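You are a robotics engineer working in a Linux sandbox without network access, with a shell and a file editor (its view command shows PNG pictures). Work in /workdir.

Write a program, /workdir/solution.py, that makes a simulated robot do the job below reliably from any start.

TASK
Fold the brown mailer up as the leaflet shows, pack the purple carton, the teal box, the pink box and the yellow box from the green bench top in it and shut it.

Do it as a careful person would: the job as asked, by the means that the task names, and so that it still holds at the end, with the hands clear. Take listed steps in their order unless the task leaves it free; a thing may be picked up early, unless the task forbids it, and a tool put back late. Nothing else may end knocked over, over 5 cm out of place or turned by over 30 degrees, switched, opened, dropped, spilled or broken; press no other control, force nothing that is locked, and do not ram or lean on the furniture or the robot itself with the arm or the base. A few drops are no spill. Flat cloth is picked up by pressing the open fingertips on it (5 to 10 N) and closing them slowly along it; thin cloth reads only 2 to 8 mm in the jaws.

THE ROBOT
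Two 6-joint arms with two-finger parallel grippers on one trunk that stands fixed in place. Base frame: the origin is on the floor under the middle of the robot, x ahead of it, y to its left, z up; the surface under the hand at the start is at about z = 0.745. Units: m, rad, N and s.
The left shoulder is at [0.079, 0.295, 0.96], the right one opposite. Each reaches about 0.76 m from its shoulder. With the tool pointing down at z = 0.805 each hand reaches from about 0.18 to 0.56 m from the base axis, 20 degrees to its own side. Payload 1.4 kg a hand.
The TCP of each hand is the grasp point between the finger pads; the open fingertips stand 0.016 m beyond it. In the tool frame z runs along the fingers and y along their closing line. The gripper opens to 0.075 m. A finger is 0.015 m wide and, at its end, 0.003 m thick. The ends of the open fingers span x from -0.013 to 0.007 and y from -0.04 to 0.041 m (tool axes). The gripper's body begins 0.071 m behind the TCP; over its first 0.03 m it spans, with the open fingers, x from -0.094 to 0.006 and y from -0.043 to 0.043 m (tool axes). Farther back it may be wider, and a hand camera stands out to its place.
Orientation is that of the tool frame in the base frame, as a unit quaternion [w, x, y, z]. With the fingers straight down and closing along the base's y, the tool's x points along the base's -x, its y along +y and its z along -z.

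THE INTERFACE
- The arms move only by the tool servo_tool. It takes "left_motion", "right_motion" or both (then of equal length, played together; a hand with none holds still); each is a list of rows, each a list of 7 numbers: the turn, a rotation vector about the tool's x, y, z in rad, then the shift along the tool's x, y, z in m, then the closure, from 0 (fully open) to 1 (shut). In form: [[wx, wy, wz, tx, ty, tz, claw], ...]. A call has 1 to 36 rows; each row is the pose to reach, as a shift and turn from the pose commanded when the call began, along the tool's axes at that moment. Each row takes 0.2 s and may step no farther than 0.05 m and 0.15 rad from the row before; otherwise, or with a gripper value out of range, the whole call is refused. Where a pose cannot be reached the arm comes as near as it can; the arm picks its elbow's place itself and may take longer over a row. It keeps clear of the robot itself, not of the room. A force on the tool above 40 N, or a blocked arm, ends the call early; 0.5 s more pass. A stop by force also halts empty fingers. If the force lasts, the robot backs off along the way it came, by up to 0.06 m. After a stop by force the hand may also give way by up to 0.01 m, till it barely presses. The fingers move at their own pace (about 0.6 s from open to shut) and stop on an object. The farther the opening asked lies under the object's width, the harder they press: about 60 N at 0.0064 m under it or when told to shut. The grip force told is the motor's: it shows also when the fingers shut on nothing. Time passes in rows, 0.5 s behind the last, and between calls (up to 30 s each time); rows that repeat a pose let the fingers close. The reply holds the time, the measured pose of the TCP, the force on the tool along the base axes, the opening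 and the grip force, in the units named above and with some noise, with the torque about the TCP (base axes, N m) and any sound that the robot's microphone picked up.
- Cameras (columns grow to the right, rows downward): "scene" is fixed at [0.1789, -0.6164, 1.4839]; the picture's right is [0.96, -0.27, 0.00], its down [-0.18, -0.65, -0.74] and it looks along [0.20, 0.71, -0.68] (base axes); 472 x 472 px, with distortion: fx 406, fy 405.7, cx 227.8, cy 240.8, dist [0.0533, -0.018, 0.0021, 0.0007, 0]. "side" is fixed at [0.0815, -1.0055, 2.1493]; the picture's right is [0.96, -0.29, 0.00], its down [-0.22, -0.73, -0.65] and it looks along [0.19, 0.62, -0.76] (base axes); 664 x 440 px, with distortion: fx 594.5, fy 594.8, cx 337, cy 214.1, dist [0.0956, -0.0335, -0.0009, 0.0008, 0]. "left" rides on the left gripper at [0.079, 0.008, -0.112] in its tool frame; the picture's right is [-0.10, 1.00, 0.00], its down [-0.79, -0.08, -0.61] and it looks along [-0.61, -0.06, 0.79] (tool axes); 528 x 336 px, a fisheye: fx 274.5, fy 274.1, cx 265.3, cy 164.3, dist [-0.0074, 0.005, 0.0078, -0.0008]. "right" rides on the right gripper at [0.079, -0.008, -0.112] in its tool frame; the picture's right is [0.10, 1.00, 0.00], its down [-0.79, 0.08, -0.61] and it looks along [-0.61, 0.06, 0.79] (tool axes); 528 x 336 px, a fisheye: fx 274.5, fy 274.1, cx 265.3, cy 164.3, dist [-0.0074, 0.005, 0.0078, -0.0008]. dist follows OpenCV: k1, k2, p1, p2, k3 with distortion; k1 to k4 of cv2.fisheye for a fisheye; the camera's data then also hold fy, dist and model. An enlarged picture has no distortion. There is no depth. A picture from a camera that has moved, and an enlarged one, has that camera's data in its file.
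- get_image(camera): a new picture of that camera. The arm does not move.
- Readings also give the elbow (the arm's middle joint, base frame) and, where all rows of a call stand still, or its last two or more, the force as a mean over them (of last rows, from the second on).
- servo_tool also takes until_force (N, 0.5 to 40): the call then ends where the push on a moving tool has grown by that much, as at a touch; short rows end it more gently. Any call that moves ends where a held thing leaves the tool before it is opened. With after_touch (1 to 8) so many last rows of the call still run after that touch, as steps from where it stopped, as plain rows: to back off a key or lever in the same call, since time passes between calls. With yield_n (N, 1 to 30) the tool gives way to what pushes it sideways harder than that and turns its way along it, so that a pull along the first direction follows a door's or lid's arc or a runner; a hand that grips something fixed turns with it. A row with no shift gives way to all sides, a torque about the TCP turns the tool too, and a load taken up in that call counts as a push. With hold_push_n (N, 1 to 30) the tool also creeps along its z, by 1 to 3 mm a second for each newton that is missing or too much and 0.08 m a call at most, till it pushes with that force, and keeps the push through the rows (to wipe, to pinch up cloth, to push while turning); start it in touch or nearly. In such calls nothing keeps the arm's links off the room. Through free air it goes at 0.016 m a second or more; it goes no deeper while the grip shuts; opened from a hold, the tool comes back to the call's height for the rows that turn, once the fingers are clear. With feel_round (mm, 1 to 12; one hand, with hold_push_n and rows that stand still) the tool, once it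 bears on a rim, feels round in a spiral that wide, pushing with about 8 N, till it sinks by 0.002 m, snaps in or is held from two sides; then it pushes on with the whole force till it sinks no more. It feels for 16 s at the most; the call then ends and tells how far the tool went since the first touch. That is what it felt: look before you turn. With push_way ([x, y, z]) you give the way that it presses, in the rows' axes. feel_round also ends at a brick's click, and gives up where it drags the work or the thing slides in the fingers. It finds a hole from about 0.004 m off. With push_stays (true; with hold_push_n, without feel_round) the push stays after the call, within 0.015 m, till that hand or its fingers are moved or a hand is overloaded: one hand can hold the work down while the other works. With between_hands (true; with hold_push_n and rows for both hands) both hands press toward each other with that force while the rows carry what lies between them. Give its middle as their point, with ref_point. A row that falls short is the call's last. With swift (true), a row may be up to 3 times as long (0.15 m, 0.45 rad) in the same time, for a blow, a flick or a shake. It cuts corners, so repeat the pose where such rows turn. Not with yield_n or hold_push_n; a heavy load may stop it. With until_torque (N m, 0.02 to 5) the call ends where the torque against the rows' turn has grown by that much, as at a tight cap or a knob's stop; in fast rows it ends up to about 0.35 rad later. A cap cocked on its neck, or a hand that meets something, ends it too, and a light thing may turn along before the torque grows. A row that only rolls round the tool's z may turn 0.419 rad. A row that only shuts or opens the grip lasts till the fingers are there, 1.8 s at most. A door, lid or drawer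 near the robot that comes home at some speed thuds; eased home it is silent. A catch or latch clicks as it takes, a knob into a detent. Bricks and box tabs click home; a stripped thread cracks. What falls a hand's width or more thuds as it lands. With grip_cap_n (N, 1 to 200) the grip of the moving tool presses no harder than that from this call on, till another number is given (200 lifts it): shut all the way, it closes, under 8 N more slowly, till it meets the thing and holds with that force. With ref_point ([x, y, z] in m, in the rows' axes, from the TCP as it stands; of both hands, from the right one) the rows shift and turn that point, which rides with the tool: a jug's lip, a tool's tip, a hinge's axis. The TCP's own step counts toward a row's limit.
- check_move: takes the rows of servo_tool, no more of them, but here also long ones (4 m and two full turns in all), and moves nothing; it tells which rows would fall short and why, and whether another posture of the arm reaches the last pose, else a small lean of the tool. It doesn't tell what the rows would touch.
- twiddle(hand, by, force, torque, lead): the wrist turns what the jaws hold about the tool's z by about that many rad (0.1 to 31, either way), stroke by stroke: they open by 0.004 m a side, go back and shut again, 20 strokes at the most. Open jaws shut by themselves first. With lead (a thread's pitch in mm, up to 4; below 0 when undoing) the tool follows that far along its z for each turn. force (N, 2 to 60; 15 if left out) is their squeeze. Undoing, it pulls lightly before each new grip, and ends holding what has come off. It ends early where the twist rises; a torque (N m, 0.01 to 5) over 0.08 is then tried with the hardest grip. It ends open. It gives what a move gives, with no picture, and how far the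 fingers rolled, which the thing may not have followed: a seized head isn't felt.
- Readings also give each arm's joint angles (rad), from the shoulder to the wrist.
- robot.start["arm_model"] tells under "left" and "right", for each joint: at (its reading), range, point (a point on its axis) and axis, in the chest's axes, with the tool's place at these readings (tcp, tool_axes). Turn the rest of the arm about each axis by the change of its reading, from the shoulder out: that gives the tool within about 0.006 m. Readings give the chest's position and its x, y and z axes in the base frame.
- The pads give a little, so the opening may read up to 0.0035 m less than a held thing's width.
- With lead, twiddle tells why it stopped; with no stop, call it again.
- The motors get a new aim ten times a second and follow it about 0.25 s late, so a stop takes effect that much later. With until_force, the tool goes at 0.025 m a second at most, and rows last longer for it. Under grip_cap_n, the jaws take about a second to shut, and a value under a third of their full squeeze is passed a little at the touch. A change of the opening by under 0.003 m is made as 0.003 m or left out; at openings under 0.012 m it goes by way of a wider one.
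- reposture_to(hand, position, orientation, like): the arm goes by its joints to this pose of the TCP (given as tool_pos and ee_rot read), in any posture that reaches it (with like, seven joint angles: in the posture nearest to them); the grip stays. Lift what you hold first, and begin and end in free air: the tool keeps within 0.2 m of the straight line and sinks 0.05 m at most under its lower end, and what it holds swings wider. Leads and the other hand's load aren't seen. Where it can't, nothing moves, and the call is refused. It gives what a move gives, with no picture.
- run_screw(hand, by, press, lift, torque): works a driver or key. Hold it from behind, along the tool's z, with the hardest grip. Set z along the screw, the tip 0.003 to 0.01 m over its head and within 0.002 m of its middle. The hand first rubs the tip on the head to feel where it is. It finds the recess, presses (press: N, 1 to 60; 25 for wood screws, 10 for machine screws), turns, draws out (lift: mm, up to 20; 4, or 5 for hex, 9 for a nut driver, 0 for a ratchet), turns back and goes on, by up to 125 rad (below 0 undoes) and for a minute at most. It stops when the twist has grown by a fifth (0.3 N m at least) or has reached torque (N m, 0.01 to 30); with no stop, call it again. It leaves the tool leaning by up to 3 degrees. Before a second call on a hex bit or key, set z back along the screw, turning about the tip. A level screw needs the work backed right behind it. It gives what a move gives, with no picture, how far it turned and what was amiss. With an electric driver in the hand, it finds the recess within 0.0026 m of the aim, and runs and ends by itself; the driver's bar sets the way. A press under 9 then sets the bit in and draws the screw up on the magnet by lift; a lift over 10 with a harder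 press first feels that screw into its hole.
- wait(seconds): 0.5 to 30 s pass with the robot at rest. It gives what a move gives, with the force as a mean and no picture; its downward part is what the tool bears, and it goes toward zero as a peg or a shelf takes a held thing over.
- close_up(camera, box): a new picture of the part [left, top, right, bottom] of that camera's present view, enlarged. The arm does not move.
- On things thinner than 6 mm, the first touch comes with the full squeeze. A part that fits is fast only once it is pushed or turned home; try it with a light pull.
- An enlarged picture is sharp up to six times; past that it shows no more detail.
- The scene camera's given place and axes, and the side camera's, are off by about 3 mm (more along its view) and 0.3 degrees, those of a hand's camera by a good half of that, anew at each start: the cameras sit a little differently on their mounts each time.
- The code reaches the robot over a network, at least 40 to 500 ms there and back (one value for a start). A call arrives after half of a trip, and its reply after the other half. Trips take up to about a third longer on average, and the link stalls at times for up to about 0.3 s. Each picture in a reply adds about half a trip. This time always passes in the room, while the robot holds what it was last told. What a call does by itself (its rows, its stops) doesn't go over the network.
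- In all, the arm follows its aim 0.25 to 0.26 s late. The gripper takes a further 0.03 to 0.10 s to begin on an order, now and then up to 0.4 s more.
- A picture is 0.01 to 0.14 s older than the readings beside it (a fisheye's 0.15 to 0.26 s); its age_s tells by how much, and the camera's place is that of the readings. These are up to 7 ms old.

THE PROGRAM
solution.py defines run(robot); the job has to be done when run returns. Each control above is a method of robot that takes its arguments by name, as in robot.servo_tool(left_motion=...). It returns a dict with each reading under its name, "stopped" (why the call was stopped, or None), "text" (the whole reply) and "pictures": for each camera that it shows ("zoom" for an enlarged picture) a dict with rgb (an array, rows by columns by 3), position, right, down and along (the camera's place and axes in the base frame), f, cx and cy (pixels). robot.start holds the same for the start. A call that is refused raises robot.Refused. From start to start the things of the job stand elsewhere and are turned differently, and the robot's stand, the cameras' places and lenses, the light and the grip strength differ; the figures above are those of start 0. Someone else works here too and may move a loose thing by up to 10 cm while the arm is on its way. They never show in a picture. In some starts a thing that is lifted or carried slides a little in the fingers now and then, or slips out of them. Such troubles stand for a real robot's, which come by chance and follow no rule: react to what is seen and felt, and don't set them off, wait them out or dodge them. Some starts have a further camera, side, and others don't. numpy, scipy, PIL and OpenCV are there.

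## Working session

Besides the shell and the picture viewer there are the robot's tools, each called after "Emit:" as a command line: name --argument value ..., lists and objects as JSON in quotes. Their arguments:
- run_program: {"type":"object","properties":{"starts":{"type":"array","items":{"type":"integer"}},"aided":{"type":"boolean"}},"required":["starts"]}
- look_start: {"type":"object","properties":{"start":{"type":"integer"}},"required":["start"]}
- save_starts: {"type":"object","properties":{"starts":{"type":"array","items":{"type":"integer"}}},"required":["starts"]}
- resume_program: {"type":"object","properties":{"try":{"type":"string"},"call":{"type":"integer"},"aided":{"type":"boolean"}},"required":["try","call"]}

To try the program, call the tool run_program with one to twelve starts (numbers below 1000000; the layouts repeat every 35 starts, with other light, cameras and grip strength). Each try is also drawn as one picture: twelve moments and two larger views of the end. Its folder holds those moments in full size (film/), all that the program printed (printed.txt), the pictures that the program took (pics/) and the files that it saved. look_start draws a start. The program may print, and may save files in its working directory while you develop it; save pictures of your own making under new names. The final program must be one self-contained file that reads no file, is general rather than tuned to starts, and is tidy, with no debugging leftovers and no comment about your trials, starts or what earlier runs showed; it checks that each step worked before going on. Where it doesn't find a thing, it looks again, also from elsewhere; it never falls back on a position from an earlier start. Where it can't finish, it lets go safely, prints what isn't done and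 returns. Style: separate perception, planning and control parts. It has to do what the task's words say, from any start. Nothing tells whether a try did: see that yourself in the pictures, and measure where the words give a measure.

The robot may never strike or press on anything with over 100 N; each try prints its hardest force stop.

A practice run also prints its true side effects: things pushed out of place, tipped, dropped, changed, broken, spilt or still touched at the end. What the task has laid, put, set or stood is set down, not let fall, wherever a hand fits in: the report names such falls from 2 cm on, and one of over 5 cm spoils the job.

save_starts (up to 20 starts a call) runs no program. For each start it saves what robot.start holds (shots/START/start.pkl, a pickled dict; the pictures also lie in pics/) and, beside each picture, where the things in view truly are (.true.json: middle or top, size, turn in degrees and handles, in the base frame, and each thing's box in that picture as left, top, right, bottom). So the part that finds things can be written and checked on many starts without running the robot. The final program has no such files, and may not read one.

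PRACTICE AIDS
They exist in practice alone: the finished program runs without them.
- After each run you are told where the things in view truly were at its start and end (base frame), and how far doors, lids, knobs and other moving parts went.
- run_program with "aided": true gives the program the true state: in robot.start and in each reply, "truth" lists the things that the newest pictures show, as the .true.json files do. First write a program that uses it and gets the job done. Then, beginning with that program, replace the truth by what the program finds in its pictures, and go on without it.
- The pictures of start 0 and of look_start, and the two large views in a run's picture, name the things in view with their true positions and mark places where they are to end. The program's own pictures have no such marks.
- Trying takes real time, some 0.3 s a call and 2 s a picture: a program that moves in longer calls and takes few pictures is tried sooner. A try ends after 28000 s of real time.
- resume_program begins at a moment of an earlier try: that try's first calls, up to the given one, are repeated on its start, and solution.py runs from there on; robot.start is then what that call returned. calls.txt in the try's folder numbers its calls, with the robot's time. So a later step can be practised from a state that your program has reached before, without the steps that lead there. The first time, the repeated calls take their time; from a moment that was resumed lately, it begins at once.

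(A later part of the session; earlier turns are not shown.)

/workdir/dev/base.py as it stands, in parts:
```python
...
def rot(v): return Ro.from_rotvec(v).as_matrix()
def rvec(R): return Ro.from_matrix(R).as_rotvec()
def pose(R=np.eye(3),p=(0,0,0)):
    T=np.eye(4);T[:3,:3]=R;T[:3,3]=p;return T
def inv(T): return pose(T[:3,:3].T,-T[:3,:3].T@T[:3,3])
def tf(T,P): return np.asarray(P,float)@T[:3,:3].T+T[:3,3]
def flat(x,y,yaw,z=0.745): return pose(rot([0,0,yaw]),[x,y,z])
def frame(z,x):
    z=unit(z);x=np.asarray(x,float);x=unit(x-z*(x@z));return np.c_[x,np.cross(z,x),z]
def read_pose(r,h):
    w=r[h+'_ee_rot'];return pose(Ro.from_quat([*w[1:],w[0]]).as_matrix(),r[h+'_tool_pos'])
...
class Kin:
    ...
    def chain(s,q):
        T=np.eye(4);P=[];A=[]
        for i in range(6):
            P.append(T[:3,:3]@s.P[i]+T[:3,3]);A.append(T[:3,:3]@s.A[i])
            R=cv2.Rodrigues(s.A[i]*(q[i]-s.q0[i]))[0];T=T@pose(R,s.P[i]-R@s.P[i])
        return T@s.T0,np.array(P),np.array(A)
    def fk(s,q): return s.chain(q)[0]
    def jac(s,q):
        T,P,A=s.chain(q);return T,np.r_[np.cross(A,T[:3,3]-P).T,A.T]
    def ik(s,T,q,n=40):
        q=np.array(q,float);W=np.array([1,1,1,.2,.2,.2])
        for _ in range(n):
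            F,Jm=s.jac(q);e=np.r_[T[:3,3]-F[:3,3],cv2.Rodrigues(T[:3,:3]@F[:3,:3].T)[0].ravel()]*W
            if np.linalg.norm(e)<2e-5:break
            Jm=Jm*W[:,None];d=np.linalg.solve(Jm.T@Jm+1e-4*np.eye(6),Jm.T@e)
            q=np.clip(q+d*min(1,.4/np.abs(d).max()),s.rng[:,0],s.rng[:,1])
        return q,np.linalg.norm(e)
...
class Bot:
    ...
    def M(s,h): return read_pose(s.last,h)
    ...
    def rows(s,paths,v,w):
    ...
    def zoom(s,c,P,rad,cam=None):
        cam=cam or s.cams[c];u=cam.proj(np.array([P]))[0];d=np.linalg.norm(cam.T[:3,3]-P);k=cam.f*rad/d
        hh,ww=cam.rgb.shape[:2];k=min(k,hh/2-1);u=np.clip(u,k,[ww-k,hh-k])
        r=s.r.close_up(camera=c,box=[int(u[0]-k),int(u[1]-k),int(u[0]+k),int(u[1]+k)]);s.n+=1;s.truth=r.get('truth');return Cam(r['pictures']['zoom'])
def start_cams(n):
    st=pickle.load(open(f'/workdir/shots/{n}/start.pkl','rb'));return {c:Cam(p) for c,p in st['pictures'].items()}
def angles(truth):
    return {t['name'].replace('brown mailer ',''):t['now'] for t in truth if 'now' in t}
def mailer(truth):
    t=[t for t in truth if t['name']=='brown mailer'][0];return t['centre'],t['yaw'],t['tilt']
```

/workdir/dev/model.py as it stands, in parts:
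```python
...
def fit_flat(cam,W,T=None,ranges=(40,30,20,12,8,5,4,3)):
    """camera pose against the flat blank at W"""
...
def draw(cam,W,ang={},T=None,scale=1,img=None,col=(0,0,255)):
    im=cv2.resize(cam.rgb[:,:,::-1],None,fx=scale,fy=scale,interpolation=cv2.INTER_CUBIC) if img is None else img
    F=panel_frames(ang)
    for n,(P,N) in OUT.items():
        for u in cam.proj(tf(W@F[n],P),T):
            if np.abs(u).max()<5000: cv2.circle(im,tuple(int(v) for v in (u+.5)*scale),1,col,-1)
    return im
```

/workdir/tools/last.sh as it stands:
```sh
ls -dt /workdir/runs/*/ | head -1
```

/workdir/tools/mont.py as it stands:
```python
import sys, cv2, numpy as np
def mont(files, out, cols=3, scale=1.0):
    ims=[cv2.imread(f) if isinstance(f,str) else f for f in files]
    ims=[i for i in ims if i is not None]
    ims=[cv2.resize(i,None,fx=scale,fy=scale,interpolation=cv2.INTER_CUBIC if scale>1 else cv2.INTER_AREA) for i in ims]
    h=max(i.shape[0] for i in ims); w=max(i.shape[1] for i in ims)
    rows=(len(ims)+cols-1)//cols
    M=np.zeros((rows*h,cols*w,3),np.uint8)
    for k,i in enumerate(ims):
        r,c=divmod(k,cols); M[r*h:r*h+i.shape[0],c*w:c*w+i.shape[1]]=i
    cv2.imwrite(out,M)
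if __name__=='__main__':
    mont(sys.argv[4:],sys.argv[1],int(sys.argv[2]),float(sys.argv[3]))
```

```bash
cd /workdir; R=$(sh tools/last.sh); cp $R/log.pkl dev/cal13.pkl; cat > tools/cal.py <<'E'
import sys; sys.path.insert(0,'/workdir/dev');sys.path.insert(0,'/workdir/tools')
from model import *
from mont import mont
W,log=pickle.load(open('dev/cal13.pkl','rb'))
model=pickle.load(open('/workdir/shots/0/start.pkl','rb'))['arm_model'];kin={h:Kin(model[h]) for h in H}
ims=[];prev={}
for e in log:
    h=e['h'];q=np.array(e['r'][h+'_joint angles'])[J];qc,_=kin[h].ik(e['C'],q);M=read_pose(e['r'],h)
    s=f"{h[0]} dq={np.round((q-prev.get(h,q))*1000).astype(int)} err={np.round((qc-q)*1000).astype(int)} fk={np.round((kin[h].fk(q)-M)[:3,3]*1000,1)}";prev[h]=q
    if 'cam' in e:
        T,n,res=fit_flat(e['cam'],W);Tt=T@inv(e['cam'].T)@M;e['true']=Tt;e['n']=n;e['res']=res
        s+=f" n={n} r={res:.2f} dp={np.round((Tt-M)[:3,3]*1000,1)} dR={np.round(np.degrees(rvec(Tt[:3,:3]@M[:3,:3].T)),1)}"
        ims.append(draw(e['cam'],W,T=T))
    print(s)
pickle.dump((W,log),open('dev/cal13b.pkl','wb'))
mont(ims[::2],'v/a.png',4,.9)
E
python3 tools/cal.py
```

```text
l dq=[0 0 0 0 0 0] err=[  4  13 -18 -18  18 -22] fk=[ 0.3 -0.1  0.2] n=129 r=0.17 dp=[-6.  -3.1  3.3] dR=[-1.7 -3.1  1.7]
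l dq=[-154  297 -627  247 -976 -281] err=[ -2  33 -31  25 -20 -12] fk=[-0.2  0.5 -0.2] n=216 r=0.21 dp=[-3.9  0.9  4. ] dR=[-0.8 -2.6  1.5]
l dq=[ 107 -618 1039 -667  576  281] err=[ 11 -23  17 -32  25  22] fk=[-0.2 -0.3 -0.2] n=263 r=0.17 dp=[-6.2 -1.7  7.3] dR=[-1.6 -2.6  1.4]
l dq=[ 363   42 -262  258  -85 -725] err=[  8  21 -21  23 -13 -21] fk=[-0.2 -0.3  0.2] n=187 r=0.20 dp=[-5.8 -2.9  6. ] dR=[-2.2 -2.1  1.9]
l dq=[59 -3  1  2  3 16] err=[11 15 -6  7 11 19] fk=[ 0.3 -0.1  0.6]
l dq=[4 0 2 0 0 7] err=[10  4  1 10 12 15] fk=[-0.2  0.2 -0.1]
l dq=[ -4  31 -24   2   0   0] err=[ -2  24 -29  12   5   0] fk=[-0.4  0.4 -0.7]
l dq=[-656  270 -178   85   11 1145] err=[  0  26 -22  21 -13  27] fk=[ 0.  -0.3  0.2] n=181 r=0.19 dp=[-3.8 -0.3  5.9] dR=[-0.5 -3.1  1.3]
l dq=[  -5  151 -426  522 -316 -860] err=[  0  27 -22  23 -20 -25] fk=[-0.5  0.1 -0.4] n=235 r=0.20 dp=[-3.   2.1  3.1] dR=[-0.3 -3.   2.1]
l dq=[ 358   -2  131  -86  537 -205] err=[  1  22  12 -21  19 -18] fk=[-0.3 -0.2 -0.2] n=226 r=0.20 dp=[-4.8 -3.6  1.9] dR=[-1.8 -2.8  1.9]
l dq=[-294 -313  560 -291 -710 -427] err=[  1 -25   8 -26 -21  -8] fk=[-0.3  0.1 -0.2] n=249 r=0.18 dp=[-3.6  1.1  2.9] dR=[-0.4 -2.6  1.6]
l dq=[  9  -1   0 -28  -9  -4] err=[ 16 -17   9 -23  -9  26] fk=[-0.3 -0.1  0.2]
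l dq=[  0   1   0 -17   0   0] err=[ 11  -1  16 -26 -10  19] fk=[-0.5 -0.3  0.1]
l dq=[  0  -1  37 -27   0   0] err=[ 13 -13  13 -22 -10  22] fk=[-0.1 -0.1  0.1]
l dq=[  -9  -40 -246    9  124   -1] err=[ -4 -11 -27  21  14 -12] fk=[-0.3 -0.  -0.6] n=277 r=0.20 dp=[-5.8  1.2  6.5] dR=[-1.1 -2.5  1.4]
l dq=[ 311  432 -425  426  376  331] err=[  5  24 -26  23  13  18] fk=[-0.2  0.1 -0.1] n=204 r=0.21 dp=[-2.1 -3.6  0.7] dR=[-1.8 -3.   1.7]
l dq=[  -5  -14   89 -445  370  -33] err=[-10 -33   6 -23  15 -20] fk=[-0.1 -0.2  0.3] n=165 r=0.22 dp=[-7.8 -3.3  4.4] dR=[-1.9 -2.6  1.3]
l dq=[ -40 -701  926 -367 -355  272] err=[  5 -18  15 -28 -12  35] fk=[-0.2 -0.3  0. ] n=252 r=0.21 dp=[-6.5 -2.6  6.6] dR=[-1.5 -2.7  1.3]
l dq=[-11   0  -2  -5  -7   4] err=[ -1  -1   3 -25 -13  16] fk=[ 0.3 -0.4  0.3]
l dq=[-26  24  33 -75 -12   0] err=[  3  13  10 -26 -10  -4] fk=[-0.4 -0.  -0.2]
l dq=[  0  39  14 -56   0   0] err=[  4   9  12 -21 -10  -3] fk=[ 0.3  0.  -0. ]
l dq=[   19   797 -1618  1253    40   654] err=[ -6  28 -19  29 -11  22] fk=[0.1 0.4 0.5] n=204 r=0.22 dp=[-2.  -5.1  1.3] dR=[-1.2 -3.3  1.3]
l dq=[  28 -459  885 -926 -111  632] err=[  9 -39  20 -32   2  25] fk=[ 0.1  0.3 -0.1] n=177 r=0.20 dp=[-5.  -0.3  6.5] dR=[-0.9 -2.2  1.6]
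l dq=[-267 -303  431  -72 -262 -871] err=[ -2 -28  21  10 -15 -20] fk=[ 0.  -0.   0.1] n=267 r=0.18 dp=[-5.7 -0.2  7.2] dR=[-0.8 -2.6  1.8]
l dq=[  288   841 -1360  1014   558   262] err=[10 22 -9 23 15 22] fk=[ 0.2  0.2 -0.5] n=166 r=0.22 dp=[-1.9 -4.6  0.2] dR=[-1.7 -3.2  1.7]
l dq=[-17  -4  28   5   7   2] err=[ -5   4  28 -29  10 -12] fk=[ 0.6 -0.1  0.2]
l dq=[  1  -7 100 -55   0   0] err=[ -4 -25  15 -24  10 -10] fk=[ 0.1 -0.1  0.2]
l dq=[ 4  0  3 -4  0  0] err=[ -1 -36  18 -15   9  -3] fk=[-0.  -0.2 -0. ]
r dq=[0 0 0 0 0 0] err=[  3  12  13  11 -25 -25] fk=[ 0.1 -0.1  0.1] n=230 r=0.19 dp=[ 0.3  4.3 -1. ] dR=[ 0.5 -3.3 -1. ]
r dq=[  374  -405   983 -1269    86   701] err=[  0 -39  15 -28  25  22] fk=[ 0.2 -0.3 -0.2] n=233 r=0.21 dp=[-5.8  5.6  4.9] dR=[ 1.5 -1.5 -0.2]
r dq=[ -14   57 -279  363  202 -942] err=[-10  23 -18  16  21 -28] fk=[-0.6  0.1 -0.1] n=151 r=0.04 dp=[-7.7  7.9  3.6] dR=[ 2.2 -1.9 -0.5]
r dq=[-253  -12   71  180 -635 1377] err=[-10 -37  19 -26 -28  21] fk=[-0.6  0.1 -0.2] n=186 r=0.22 dp=[-3.   4.1  0.5] dR=[ 0.5 -2.3 -0.2]
r dq=[  5  -2   2 -39  -3  31] err=[ 10 -17  20 -22 -17  16] fk=[0.6 0.3 0.6]
r dq=[-12  -1  30  -1   0  -2] err=[ -8 -30  12 -13 -26 -14] fk=[ 0.4 -0.2 -0.2]
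r dq=[-11   0   0   1  -4  -8] err=[ -6  -9  -6 -12 -25 -16] fk=[-0.2 -0.3 -0.2]
r dq=[  14  123 -144  400  696 -374] err=[  5  20   0  19  28 -19] fk=[0.2 0.2 0.2] n=130 r=0.21 dp=[ 1.4  5.3 -2.8] dR=[ 1.5 -3.2 -0.9]
r dq=[ 196 -160  299 -784   -7 -153] err=[  4 -28  13 -33  -3 -21] fk=[-0.1  0.4 -0.1] n=173 r=0.19 dp=[-3.6  4.5  4.2] dR=[ 1.8 -2.  -0.6]
r dq=[ -40  164 -468  302 -143 -824] err=[ -7  27 -18  30 -21 -20] fk=[0.2 0.7 0.3] n=159 r=0.05 dp=[-6.4  7.2  4.9] dR=[ 1.7 -2.2 -0.7]
r dq=[  66 -335  424  217 -422  698] err=[ 14 -28  20  -3 -25  28] fk=[0.  0.1 0.1] n=235 r=0.20 dp=[-1.3  4.7  0.6] dR=[ 1.1 -2.3 -0.7]
r dq=[  9   0  39 -20  -2  16] err=[ 15 -25  18 -26 -21  22] fk=[ 0.1  0.1 -0.3]
r dq=[  0 -11   0   0   0   0] err=[  8 -29   6   4 -23  14] fk=[-0.3 -0.  -0. ]
r dq=[-37 -21  12   0  -8 -21] err=[ -2 -26  15  19 -25 -14] fk=[0.2 0.  0.2]
r dq=[ 117  208 -126  126  479 -424] err=[ 10  10  -6  10  29 -17] fk=[0.1 0.5 0.2] n=224 r=0.21 dp=[-3.7  6.8 -1.3] dR=[ 2.  -2.3 -0.9]
r dq=[-269   77 -124 -215  128 1209] err=[ -6  19 -10 -31  22  19] fk=[-0.3 -0.  -0.2] n=169 r=0.20 dp=[-2.3  6.7  3.7] dR=[ 1.3 -2.4 -0.3]
r dq=[-164  333 -743  503 -339    5] err=[ -1  17  -4  17 -26 -10] fk=[ 0.  -0.  -0.3] n=146 r=0.21 dp=[-0.4  5.4  2.4] dR=[ 0.4 -2.5 -0.8]
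r dq=[ -58 -429 1002 -342 -445 -302] err=[ -7 -34  17 -28 -27 -20] fk=[ 0.2 -0.1 -0.2] n=233 r=0.20 dp=[-1.1  2.5 -1.6] dR=[ 0.  -2.3 -0.4]
r dq=[-3 -9  1 -3 -3 -8] err=[ -9 -34   9  -5 -24 -19] fk=[-0.1 -0.1 -0.3]
r dq=[ 0 -2  9  0  0  0] err=[-10 -30  16 -23 -24 -19] fk=[-0.  -0.   0.2]
r dq=[-21 -22  19   0   0 -21] err=[ -8 -29  14  -7 -24 -20] fk=[-0.1 -0.1 -0.1]
r dq=[  216     0  -249   251   630 -1145] err=[ 12 -31  21 -28  26 -20] fk=[ 0.2 -0.6  0.2] n=237 r=0.21 dp=[-2.3  5.  -1.2] dR=[ 1.3 -2.6 -1. ]
r dq=[ 187  351 -278 -698  -33  609] err=[  9  27 -25 -29  17  23] fk=[ 0.3 -0.2  0.1] n=152 r=0.18 dp=[-4.3  4.3  4.5] dR=[ 1.5 -1.7 -0.3]
r dq=[ -57 -315  522   -6 -500  -14] err=[ -7 -36  10  30 -28 -20] fk=[-0.2  0.3  0.6] n=190 r=0.17 dp=[-3.7  5.1  2.7] dR=[ 1.  -2.  -0.6]
r dq=[ 202  260 -602  358  760  551] err=[  2  33 -32  35  21  17] fk=[-0.1  0.2  0.5] n=181 r=0.18 dp=[-3.5  6.6  2.3] dR=[ 2.2 -1.9 -0.4]
r dq=[-5  0  0  9  7  4] err=[ -1  18 -22  28  11   5] fk=[-0.  -0.3  0.5]
r dq=[-2 -1 14 -2  0  0] err=[-2 -5  5 13 10  2] fk=[ 0.1 -0.4  0.2]
r dq=[0 1 2 0 0 0] err=[-9  3  8 -4  8 -5] fk=[-0.1  0.1 -0.3]
```

View /workdir/v/a.png

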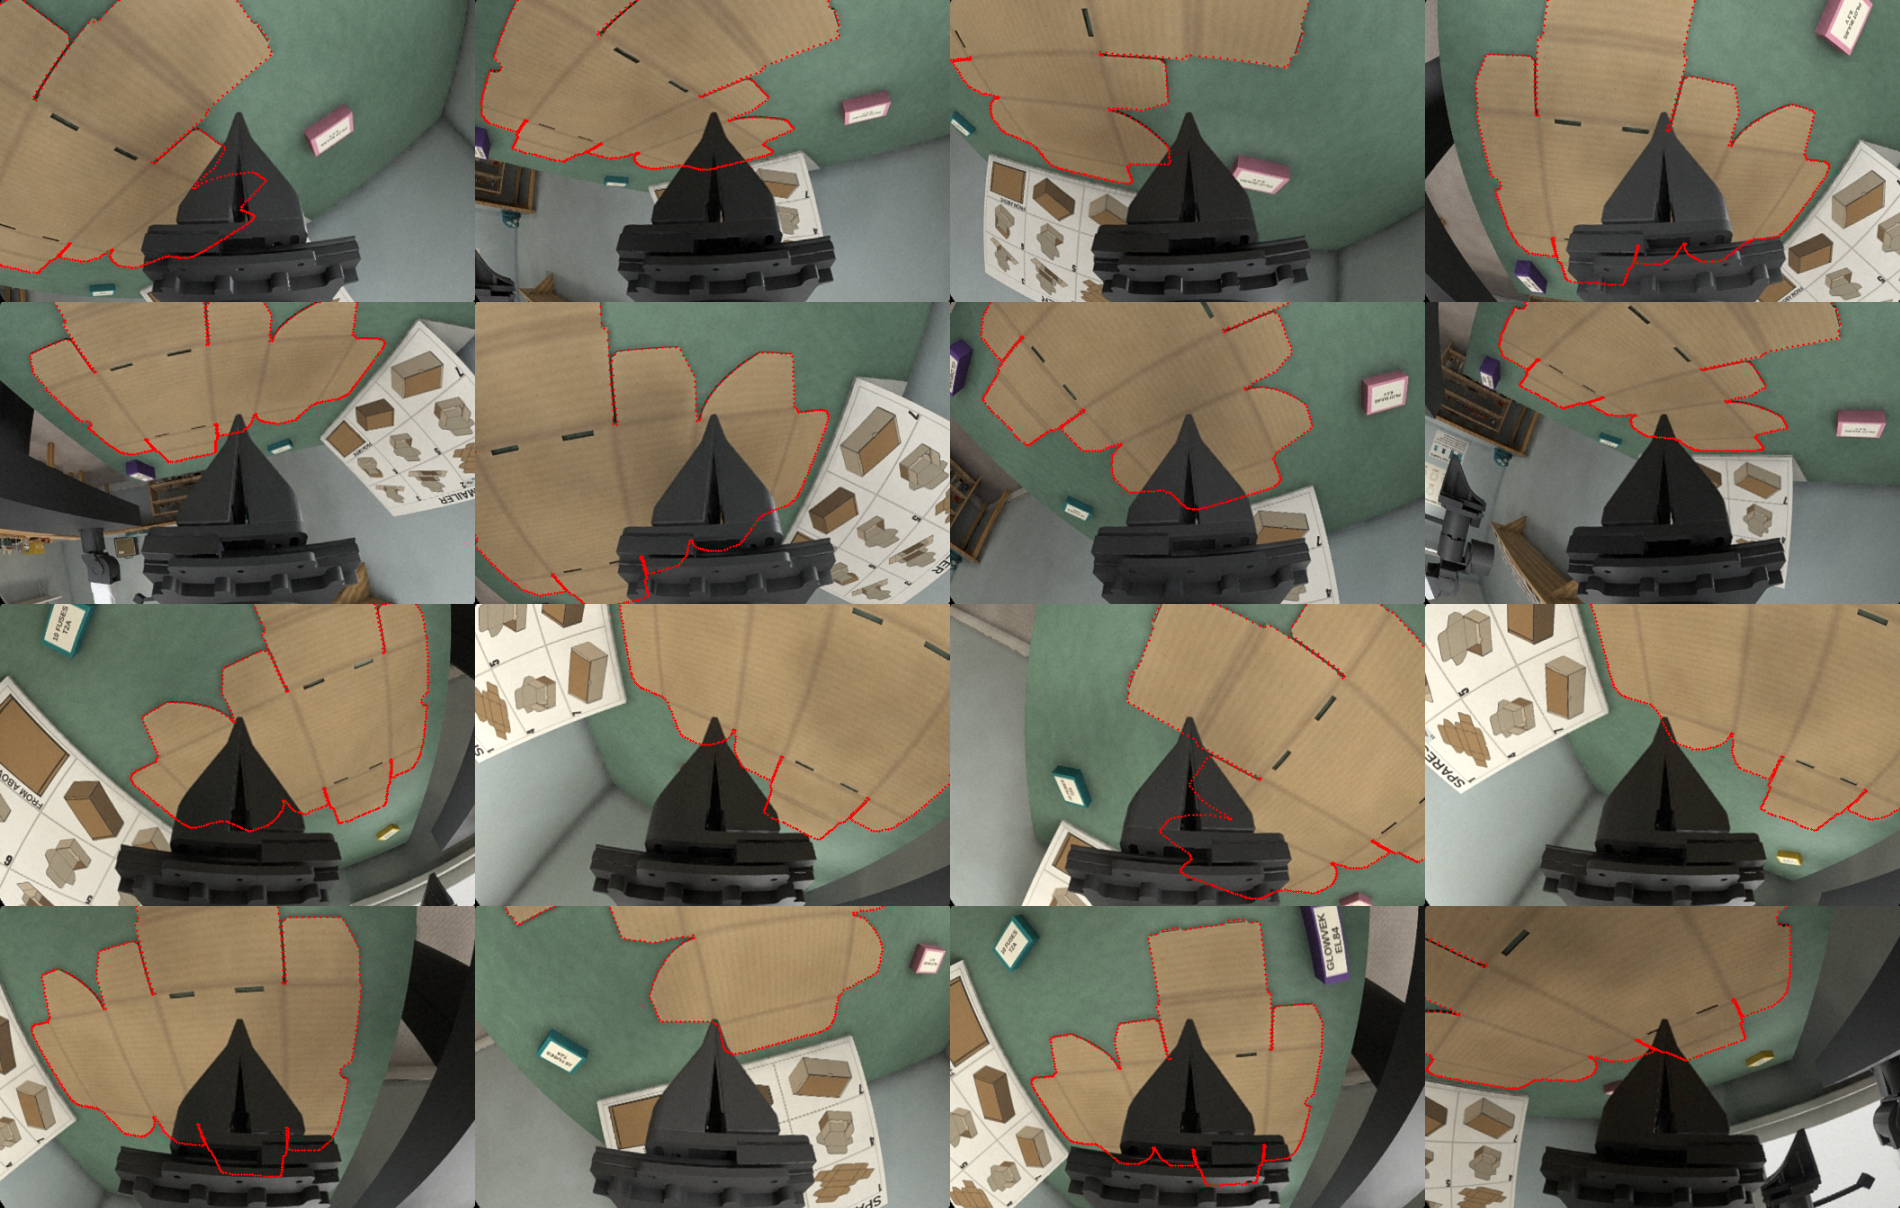

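```bash
cd /workdir; cat > tools/cal2.py <<'E'
import sys; sys.path.insert(0,'/workdir/dev')
from model import *
from scipy.optimize import least_squares
W,log=pickle.load(open(sys.argv[1],'rb'))
model=pickle.load(open('/workdir/shots/0/start.pkl','rb'))['arm_model'];kin={h:Kin(model[h]) for h in H}
def grav(k,q):
    T,P,A=k.chain(q)
    pts=[(P[1]+P[2])/2,(P[2]+P[3])/2,P[4],tf(T,[-.044,0,-.1])];m=[1.4,1.0,.7,.9];first=[1,2,3,5]
    tau=np.zeros(6)
    for p,mm,f in zip(pts,m,first):
        for j in range(f+1): tau[j]+=A[j]@np.cross(p-P[j],[0,0,-9.81*mm])
    return tau
data={h:[] for h in H}
for e in log:
    if 'true' in e:
        h=e['h'];q=np.array(e['r'][h+'_joint angles'])[J];qc,_=kin[h].ik(e['C'],q)
        data[h].append((q,qc-q,grav(kin[h],q),read_pose(e['r'],h),e['true']))
for use in ('o','om','omw','omwg','omwgs','omwgb','omwgsb','omwgsbe'):
    def f(x,show=False):
        out=[];w=x[-3:]*('w' in use)
        Wc=flat(W[0,3]+w[0],W[1,3]+w[1],w[2])@inv(flat(W[0,3],W[1,3],0))
        for i,h in enumerate(H):
            p=x[i*36:i*36+36]
            for q,e,g,M,Tt in data[h]:
                d=p[:6]+('g' in use)*p[12:18]*g*.01+('s' in use)*p[18:24]*np.tanh(g/.1)+('b' in use)*p[24:30]*np.sign(e)+('e' in use)*p[30:36]*(q-[.5,.5,1.6,.8,1.57,0])
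                m=p[6:12]*('m' in use)
                P=kin[h].fk(q+d)@inv(kin[h].fk(q))@M@pose(rot(m[3:]),m[:3]);Tq=Wc@Tt
                out.append(np.r_[(P-Tq)[:3,3]*1000,rvec(P[:3,:3]@Tq[:3,:3].T)*200])
        out=np.array(out)
        if show: return out
        return np.r_[out.ravel(),x*10,x[6:12]*300,x[42:48]*300]
    s=least_squares(f,np.zeros(75));o=f(s.x,True)
    print(use,'rms',np.round(o.std(0),2))
    if use in('omwg','omwgsb'):
        for i in range(2): print(np.round(s.x[i*36:i*36+36].reshape(6,6)*1000,1))
        print(s.x[-3:]*1000)
print(np.array([d[2] for d in data['left']]).round(1)[:5])
E
python3 tools/cal2.py dev/cal13b.pkl
```

```text
o rms [1.69 2.18 2.41 1.28 1.05 1.07]
om rms [1.56 1.98 1.59 1.11 1.02 1.07]
omw rms [0.91 0.91 0.7  0.92 0.79 0.96]
omwg rms [0.85 0.89 0.66 0.89 0.75 0.96]
[[ -0.7  -8.8  12.2 -61.6   3.1  17.2]
 [ -0.4  -0.5  -4.1  -2.6  -3.2  -0. ]
 [ -0.   17.   61.2  86.8   8.   -0. ]
 [  0.    0.    0.    0.    0.   -0. ]
 [ -0.    0.    0.   -0.    0.   -0. ]
 [ -0.    0.   -0.    0.   -0.    0. ]]
[[ -1.9  -3.7   8.2 -55.1   6.2  17.1]
 [ -0.9  -0.   -1.4   2.8  -1.1   0.1]
 [ -0.  -20.5 121.6 119.8  26.5  -0. ]
 [  0.    0.   -0.    0.   -0.    0. ]
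 [  0.    0.    0.   -0.   -0.    0. ]
 [  0.    0.   -0.    0.   -0.    0. ]]
[11.0996 -1.3001 -9.5286]
omwgs rms [0.75 0.93 0.66 0.66 0.64 0.95]
omwgb rms [0.45 0.42 0.62 0.58 0.45 0.53]
omwgsb rms [0.41 0.45 0.6  0.52 0.46 0.52]
[[ -2.5  -4.2   2.7 -83.3   2.6  15.2]
 [ -0.3  -0.6  -3.7  -2.   -2.8   0. ]
 [  0.   31.3  98.9  72.2  -2.9   0. ]
 [  0.   -4.2   2.7  25.    1.1   5.1]
 [ -2.4  -0.7  -0.3  -2.3  -1.2  -3. ]
 [ -0.    0.    0.    0.   -0.   -0. ]]
[[ -3.6  -2.7   2.9 -70.9   6.2  13.7]
 [ -1.    0.7  -1.2   1.9  -0.7  -0. ]
 [ -0.   24.5  55.2  69.8   1.1  -0. ]
 [ -0.   -2.7   2.9  19.3   1.2 -10.3]
 [ -3.1  -1.6  -1.3  -1.6  -3.1  -4.5]
 [ -0.    0.    0.    0.    0.   -0. ]]
[12.2122 -0.9528 -9.2557]
omwgsbe rms [0.36 0.38 0.57 0.45 0.27 0.51]
[[ 0.   8.5  4.7  0.6 -0.2 -0. ]
 [ 0.  11.5  5.6  0.7  0.3  0. ]
 [ 0.   6.1  4.9  1.1  0.  -0. ]
 [ 0.   7.   5.5  1.   0.1 -0. ]
 [ 0.   8.9  5.   0.8  0.1  0. ]]
```

```bash
cd /workdir; cat > tools/cal3.py <<'E'
import sys; sys.path.insert(0,'/workdir/dev')
from model import *
W,log=pickle.load(open(sys.argv[1],'rb'))
model=pickle.load(open('/workdir/shots/0/start.pkl','rb'))['arm_model'];kin={h:Kin(model[h]) for h in H}
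for h in H:
    E=[];Tq=[];DQ=[];pv=None
    for e in log:
        if e['h']!=h: continue
        r=e['r'];q=np.array(r[h+'_joint angles'])[J];qc,_=kin[h].ik(e['C'],q);T,Jm=kin[h].jac(q)
        E.append(qc-q);Tq.append(-Jm.T@np.r_[r.get(h+'_mean force',r[h+'_wrist_force']),r[h+'_wrist_torque']])
    E=np.array(E);Tq=np.array(Tq)
    for j in range(6):
        A=np.c_[E[:,j],np.ones(len(E))];c=np.linalg.lstsq(A,Tq[:,j],rcond=None)[0];print(h,j,c,np.std(Tq[:,j]-A@c).round(3),np.std(Tq[:,j]).round(3))
E
python3 tools/cal3.py dev/cal13b.pkl
```

```text
left 0 [63.0876 -0.2345] 0.339 0.532
left 1 [-17.2176   0.0079] 0.748 0.841
left 2 [96.0131 -0.0071] 0.867 1.937
left 3 [-47.2449  -0.3704] 0.855 1.354
left 4 [ 0.9596 -0.0083] 0.236 0.236
left 5 [ 4.1871 -0.0298] 0.11 0.135
right 0 [15.6017  0.2832] 0.487 0.503
right 1 [-18.6738  -0.3164] 0.592 0.745
right 2 [114.4257  -0.1995] 1.246 2.129
right 3 [-30.3763   0.0467] 1.403 1.55
right 4 [ 4.311  -0.1163] 0.186 0.209
right 5 [ 6.084 -0.007] 0.137 0.176
```

```bash
cd /workdir; cat > tools/cal3.py <<'E'
import sys; sys.path.insert(0,'/workdir/dev')
from model import *
W,log=pickle.load(open(sys.argv[1],'rb'))
model=pickle.load(open('/workdir/shots/0/start.pkl','rb'))['arm_model'];kin={h:Kin(model[h]) for h in H}
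for mode in ('full','pos','pos3'):
  for h in H:
    A=[];B=[];At=[];Bt=[]
    for e in log:
        if e['h']!=h: continue
        r=e['r'];q=np.array(r[h+'_joint angles'])[J];qc,_=kin[h].ik(e['C'],q);T,Jm=kin[h].jac(q)
        if mode=='full': G=np.linalg.inv(Jm.T)[:3]
        elif mode=='pos': G=np.linalg.pinv(Jm[:3].T)
        else: G=np.c_[np.linalg.inv(Jm[:3,:3].T),np.zeros((3,3))]
        A.append(-G*(qc-q));B.append(r[h+'_wrist_force']);At.append(-np.linalg.inv(Jm.T)[3:]*(qc-q));Bt.append(r[h+'_wrist_torque'])
    A=np.vstack(A);B=np.concatenate(B);k=np.linalg.lstsq(A,B,rcond=None)[0];print(mode,h,k,np.std(B-A@k),np.std(B))
    if mode=='full':
        A=np.vstack(At);B=np.concatenate(Bt);k=np.linalg.lstsq(A,B,rcond=None)[0];print('  torque',k,np.std(B-A@k),np.std(B))
E
python3 tools/cal3.py dev/cal13b.pkl
```

```text
full left [15.0012 46.4202 17.8528 10.3182 39.9861 -1.22  ] 0.9928864250156685 3.8267073390784554
  torque [-6.5567 -0.0606 -0.5487  2.7223  4.6336  1.66  ] 0.039730826120443735 0.08023208964383752
full right [38.4221 55.1302 12.6197 11.1426 15.5737 -3.662 ] 1.7699381250501267 4.238050427799489
  torque [-1.7966  1.9032 -1.2277  2.2545  4.4736  3.1445] 0.0357585599518165 0.09568851820885724
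pos left [ 58.6033  24.3732 143.8764   5.8628 -18.675  -47.7154] 2.2019601071218524 3.8267073390784554
pos right [ 12.1271  15.2935 160.4569  -4.3284  22.5795 123.7817] 2.52479099910648 4.238050427799489
pos3 left [40.6604 18.0294 50.2488  0.      0.      0.    ] 2.467104274601877 3.8267073390784554
pos3 right [14.1057 13.0428 69.0416  0.      0.      0.    ] 2.7828686093049977 4.238050427799489
```

```bash
cd /workdir; cat > dev/arm.py <<'E'
from model import *
from scipy.optimize import least_squares
FRIC_P=np.array([8,23,15,22,18,20])*1e-3
FRIC_N=np.array([6,29,20,27,20,20])*1e-3
TIP=np.array([-0.001,0,0.016])
QMID=np.array([.5,.5,1.6,.8,1.57,0])
def grav(T,P,A):
    pts=[(P[1]+P[2])/2,(P[2]+P[3])/2,P[4],tf(T,[-.044,0,-.1])];tau=np.zeros(6)
    for p,mm,f in zip(pts,[1.4,1.0,.7,.9],[1,2,3,5]):
        d=p-P[:f+1];tau[:f+1]+=-9.81*mm*(A[:f+1,0]*d[:,1]-A[:f+1,1]*d[:,0])
    return tau
# calibration vector: offsets 6, sag 3, play 1, base 6, mount 6
PRIOR=np.r_[.02,.03,.03,.08,.03,.04, .05,.08,.1, .003, .01,.01,.006,.005,.005,.01, .002,.002,.003,.003,.003,.003]
def true_pose(kin,p,q,way=0):
    g=grav(*kin.chain(q));d=p[:6]-p[9]*np.asarray(way,float);d[1:4]+=p[6:9]*(g[1:4]-[8,5,.8])*.01
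    return pose(rot(p[13:16]),p[10:13]+[.3,0,.8]-rot(p[13:16])@[.3,0,.8])@kin.fk(q+d)
def calibrate(kin,data):
    def f(x,show=False):
        out=[]
        for q,way,Tt in data:
            P=true_pose(kin,x,q,way)@pose(rot(x[19:22]),x[16:19]);out.append(np.r_[(P-Tt)[:3,3]*1000,rvec(P[:3,:3]@Tt[:3,:3].T)*200]/.5)
        return np.array(out)*.5 if show else np.r_[np.ravel(out),x/PRIOR]
    x=least_squares(f,np.zeros(22)).x
    return x,f(x,True)
class Rig(Bot):
    def __init__(s,robot,cal,state=None):
        super().__init__(robot);s.cal=cal;s.way={h:np.zeros(6) for h in H};s.out=open('log.txt','w')
        s.qd={h:s.q(h) for h in H};s.states={}
        if state: s.C,s.g,s.qd,s.way,s.n=[state[k] for k in ('C','g','qd','way','n')]
        s.qc={h:s.kin[h].ik(s.C[h],s.q(h))[0] for h in H}
    def say(s,*a): print(*a,file=s.out,flush=True)
    def true(s,h,q=None): return true_pose(s.kin[h],s.cal[h],s.q(h) if q is None else q,s.way[h])
    def tip(s,h): return s.true(h)@pose(p=TIP)
    def aim(s,h): return true_pose(s.kin[h],s.cal[h],s.qd[h])@pose(p=TIP)
    def solve(s,h,T,q):
        T=T@pose(p=-TIP);k=s.kin[h]
        for _ in range(3):
            q,e=k.ik(k.fk(q)@inv(true_pose(k,s.cal[h],q))@T if _==0 else T@inv(true_pose(k,s.cal[h],q))@k.fk(q),q) if _ else k.ik(T@inv(true_pose(k,s.cal[h],q))@k.fk(q),q)
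        return q,e
    def move(s,v=0.15,w=0.6,tag='',ff=1.0,hold=0,**kw):
        """fingertip paths in true coordinates"""
        paths={h:kw.pop(h) for h in H if h in kw};paths={h:(p if isinstance(p,list) else [p]) for h,p in paths.items()}
        C=s.C;s.C={h:s.aim(h) for h in H};R=s.rows(paths,v,w);s.C=C
        out={};qs={}
        for h in R:
            q=s.qd[h];way=s.way[h].copy();out[h]=[];qs[h]=[];worst=0;ref=q.copy()
            for T,g in R[h]:
                qn,e=s.solve(h,T,q);worst=max(worst,e);d=qn-ref;mv=np.abs(d)>.0015;way[mv]=np.sign(d[mv]);ref[mv]=qn[mv];q=qn
                qc=q+ff*way*(np.where(way>0,FRIC_P,FRIC_N)+s.cal[h][9]);out[h].append((s.kin[h].fk(qc),g));qs[h].append((q,way.copy()))
            out[h]+=[out[h][-1]]*hold;qs[h]+=[qs[h][-1]]*hold
            if worst>1e-3: s.say('!! reach',tag,h,round(worst,4),np.round(q,2))
        n=len(next(iter(out.values())))
        for a in range(0,n,36):
            args={}
            for h in out:
                Ci=inv(s.C[h]);args[h+'_motion']=[[*rvec((Ci@T)[:3,:3]).tolist(),*(Ci@T)[:3,3].tolist(),float(g)] for T,g in out[h][a:a+36]]
            r=s.r.servo_tool(**args,**kw);s.last=r;s.n+=1
            for h in out:
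                s.C[h],s.g[h]=out[h][min(a+36,n)-1];s.qd[h],s.way[h]=qs[h][min(a+36,n)-1]
            if r['stopped']:
                for h in out: s.C[h]=s.M(h);s.qd[h]=s.q(h)
                break
        s.log(tag,list(out));return r
    def save(s):
        s.states[s.n]=pickle.loads(pickle.dumps({k:getattr(s,k) for k in ('C','g','qd','way','n')}));pickle.dump(s.states,open('states.pkl','wb'))
    def log(s,tag,hs=H):
        r=s.last;Wi=inv(s.W);s.save()
        for h in hs:
            T=Wi@s.tip(h);A=Wi@s.aim(h)
            s.say(f"#{s.n} t={r['t']} {tag} {h[0]} tip={np.round(T[:3,3]*1000,1)} err={np.round((T-A)[:3,3]*1000,1)} F={np.round(Wi[:3,:3]@r[h+'_wrist_force'],1)} w={r[h+'_grip_width']}",r['stopped'] or '',*[l for l in r['text'].split('\n') if 'sound' in l or 'click' in l])
    def see(s,tag='',P=(0,0,.02),rad=.2,c='scene'):
        cam=s.zoom(c,tf(s.W,P),rad);s.save()
        if s.truth: s.say(f'  pic {s.n}',tag,mailer(s.truth),{k.replace('right ','R').replace('left ','L').replace(' wall',''):v for k,v in angles(s.truth).items() if abs(v)>.5})
        return cam
    def P(s,p,z=(0,0,-1),x=(0,-1,0)):
        return s.W@pose(frame(z,x),np.array(p)/1000)
def load_state(run,n): return pickle.load(open(f'/workdir/runs/{run}/states.pkl','rb'))[n]
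def sd(a): return np.sin(np.radians(a))
def cd(a): return np.cos(np.radians(a))
E
cat > tools/cal4.py <<'E'
import sys; sys.path.insert(0,'/workdir/dev')
from arm import *
W,log=pickle.load(open('dev/cal13b.pkl','rb'))
model=pickle.load(open('/workdir/shots/0/start.pkl','rb'))['arm_model'];kin={h:Kin(model[h]) for h in H}
cal={}
for h in H:
    data=[]
    for e in log:
        if e['h']==h and 'true' in e:
            q=np.array(e['r'][h+'_joint angles'])[J];qc,_=kin[h].ik(e['C'],q);data.append((q,np.clip((qc-q)/FRIC_P*2,-1,1),e['true']))
    cal[h],o=calibrate(kin[h],data);print(np.round(cal[h]*1000,1),o.std(0))
pickle.dump(cal,open('dev/c13.pkl','wb'))
E
python3 tools/cal4.py
cat > solution.py <<'E'
import sys; sys.path.insert(0,'/workdir/dev')
from arm import *
def run(robot):
    b=Rig(robot,pickle.load(open('/workdir/dev/c13.pkl','rb'))); b.cams=start_cams(13)
    b.W=flat(.358,.012,np.radians(-88))
    zl=(sd(20),0,-cd(20));xl=(-1,-1,0)
    a=35;zr=(0,sd(a),-cd(a));xr=(1,0,0)
    b.move(left=(b.P([-70,10,40],zl,xl),1),right=(b.P([65,-137,40],zr,xr),1),hold=1)
    b.move(left=b.P([-70,10,10],zl,xl),right=b.P([65,-137,10],zr,xr),v=.05,hold=1)
    for z in (5,0,-5,-10,-15):
        b.move(left=b.P([-70,10,z],zl,xl),v=.05,hold=1)
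    for z in (5,0,-4):
        b.move(right=b.P([65,-137,z],zr,xr),v=.05,hold=1)
    b.see('',P=(.06,-.12,0),rad=.06)
    for y in (-130,-124,-118):
        b.move(right=b.P([65,y,-4],zr,xr),v=.03,hold=1)
    b.see('',P=(.06,-.12,0),rad=.06)
    for t in (10,20,30,45,60,75,90):
        b.move(right=b.P([65,-59-58*cd(t),58*sd(t)],zr,xr),v=.03)
        b.see(t,P=(.06,-.1,0.03),rad=.1)
    b.move(right=b.P([65,-130,65],zr,xr),v=.05)
    b.see('rel',P=(.06,-.1,0.03),rad=.1)
E
cat > tools/show.sh <<'E'
cd /workdir; R=$(sh tools/last.sh); cat $R/log.txt; python3 tools/mont.py v/a.png ${1:-4} ${2:-0.8} $(ls $R/pics/*.png | grep -v /000_)
E
```

```text
[ -6.9   5.6  13.5 -67.6  -6.8  17.4 -12.   70.5 212.3   2.2 -12.    0.2   2.8   6.4  -8.    5.2   0.4  -0.2  -3.7  -3.5  -2.9  -0.1] [0.4366 0.522  0.5727 0.469  0.5197 0.6148]
[  6.4  -5.2  10.7 -49.4  -0.2  17.7  91.1  15.8 157.3   2.7  -7.5  -2.9  -0.7  -4.6  -8.2   0.   -1.2   0.6  -0.9   1.3  -0.    0. ] [0.6148 0.5296 0.6174 0.5148 0.3799 0.333 ]
```

Emit:
run_program --starts '[13]' --aided true

```text
start 13: the program crashed; ended at 0 s after 1 calls; force stops 0; side effects: none; picture: runs/008_start13/film.png
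truly, at the start (base frame, m): brown mailer middle [0.358, 0.012, 0.746], turned -88.0 degrees; purple carton middle [0.248, -0.214, 0.759], turned -167.0 degrees; brown mailer inside top [0.362, 0.012, 0.748], turned -88.0 degrees; teal box middle [0.576, -0.26, 0.753], turned 118.0 degrees; pink box middle [0.549, 0.268, 0.753], turned 174.0 degrees; yellow box middle [0.283, 0.4, 0.753], turned -53.0 degrees; brown mailer right front ear middle [0.27, -0.112, 0.746], turned to -0.0 degrees (shut 90.0, open 0.0); brown mailer right outer wall middle [0.362, -0.121, 0.746], turned to -0.0 degrees (shut 90.0, open 0.0); brown mailer right wall top middle [0.363, -0.158, 0.746], turned to 0.0 degrees (shut 90.0, open 0.0); brown mailer front wall middle [0.266, 0.009, 0.746], turned to 0.0 degrees (shut 90.0, open 0.0); brown mailer right inner wall middle [0.364, -0.195, 0.746], turned to 0.0 degrees (shut 90.0, open 0.0); brown mailer right back ear middle [0.453, -0.107, 0.746], turned to 0.0 degrees (shut 90.0, open 0.0); brown mailer back wall middle [0.451, 0.014, 0.746], turned to -0.0 degrees (shut 90.0, open 0.0); brown mailer left front ear middle [0.263, 0.131, 0.746], turned to -0.0 degrees (shut 90.0, open 0.0); brown mailer left outer wall middle [0.355, 0.144, 0.746], turned to -0.0 degrees (shut 90.0, open 0.0); brown mailer left wall top middle [0.354, 0.182, 0.746], turned to 0.0 degrees (shut 90.0, open 0.0)
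truly, at the end (base frame, m): brown mailer middle [0.358, 0.012, 0.746], turned -88.0 degrees; purple carton middle [0.248, -0.214, 0.759], turned -167.0 degrees; brown mailer inside top [0.362, 0.012, 0.748], turned -88.0 degrees; teal box middle [0.576, -0.26, 0.753], turned 118.0 degrees; pink box middle [0.549, 0.268, 0.753], turned 174.0 degrees; yellow box middle [0.283, 0.4, 0.753], turned -53.0 degrees; brown mailer right front ear middle [0.27, -0.112, 0.746], turned to -0.0 degrees (shut 90.0, open 0.0); brown mailer right outer wall middle [0.362, -0.121, 0.746], turned to -0.0 degrees (shut 90.0, open 0.0); brown mailer right wall top middle [0.363, -0.158, 0.746], turned to 0.0 degrees (shut 90.0, open 0.0); brown mailer front wall middle [0.266, 0.009, 0.746], turned to 0.0 degrees (shut 90.0, open 0.0); brown mailer right inner wall middle [0.364, -0.195, 0.746], turned to 0.0 degrees (shut 90.0, open 0.0); brown mailer right back ear middle [0.453, -0.107, 0.746], turned to 0.0 degrees (shut 90.0, open 0.0); brown mailer back wall middle [0.451, 0.014, 0.746], turned to -0.0 degrees (shut 90.0, open 0.0); brown mailer left front ear middle [0.263, 0.131, 0.746], turned to -0.0 degrees (shut 90.0, open 0.0); brown mailer left outer wall middle [0.355, 0.144, 0.746], turned to -0.0 degrees (shut 90.0, open 0.0); brown mailer left wall top middle [0.354, 0.182, 0.746], turned to 0.0 degrees (shut 90.0, open 0.0)
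truly, parts that move: brown mailer right front ear turns from 90 (shut) to 0 (open) degrees: -0 at the start, -0 to -0 on the way, -0 at the end; brown mailer right outer wall turns from 90 (shut) to 0 (open) degrees: -0 at the start, -0 to -0 on the way, -0 at the end; brown mailer right wall top turns from 90 (shut) to 0 (open) degrees: 0 at the start, 0 to 0 on the way, 0 at the end; brown mailer front wall turns from 90 (shut) to 0 (open) degrees: 0 at the start, 0 to 0 on the way, 0 at the end; brown mailer right inner wall turns from 90 (shut) to 0 (open) degrees: 0 at the start, 0 to 0 on the way, 0 at the end; brown mailer right back ear turns from 90 (shut) to 0 (open) degrees: 0 at the start, 0 to 0 on the way, 0 at the end; brown mailer back wall turns from 90 (shut) to 0 (open) degrees: -0 at the start, -0 to -0 on the way, -0 at the end; brown mailer left front ear turns from 90 (shut) to 0 (open) degrees: -0 at the start, -0 to -0 on the way, -0 at the end
Traceback (most recent call last):
  File "solution.py", line 8, in run
    b.move(left=(b.P([-70,10,40],zl,xl),1),right=(b.P([65,-137,40],zr,xr),1),hold=1)
    ~~~~~~^^^^^^^^^^^^^^^^^^^^^^^^^^^^^^^^^^^^^^^^^^^^^^^^^^^^^^^^^^^^^^^^^^^^^^^^^^
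  File "/workdir/dev/arm.py", line 57, in move
    r=s.r.servo_tool(**args,**kw);s.last=r;s.n+=1
Refused: row 1 steps farther than a row can; nothing moved
```

```bash
sh /workdir/tools/show.sh
```

```text
Traceback (most recent call last):
  File "/workdir/tools/mont.py", line 13, in <module>
    mont(sys.argv[4:],sys.argv[1],int(sys.argv[2]),float(sys.argv[3]))
    ~~~~^^^^^^^^^^^^^^^^^^^^^^^^^^^^^^^^^^^^^^^^^^^^^^^^^^^^^^^^^^^^^^
  File "/workdir/tools/mont.py", line 6, in mont
    h=max(i.shape[0] for i in ims); w=max(i.shape[1] for i in ims)
ValueError: max() iterable argument is empty
```

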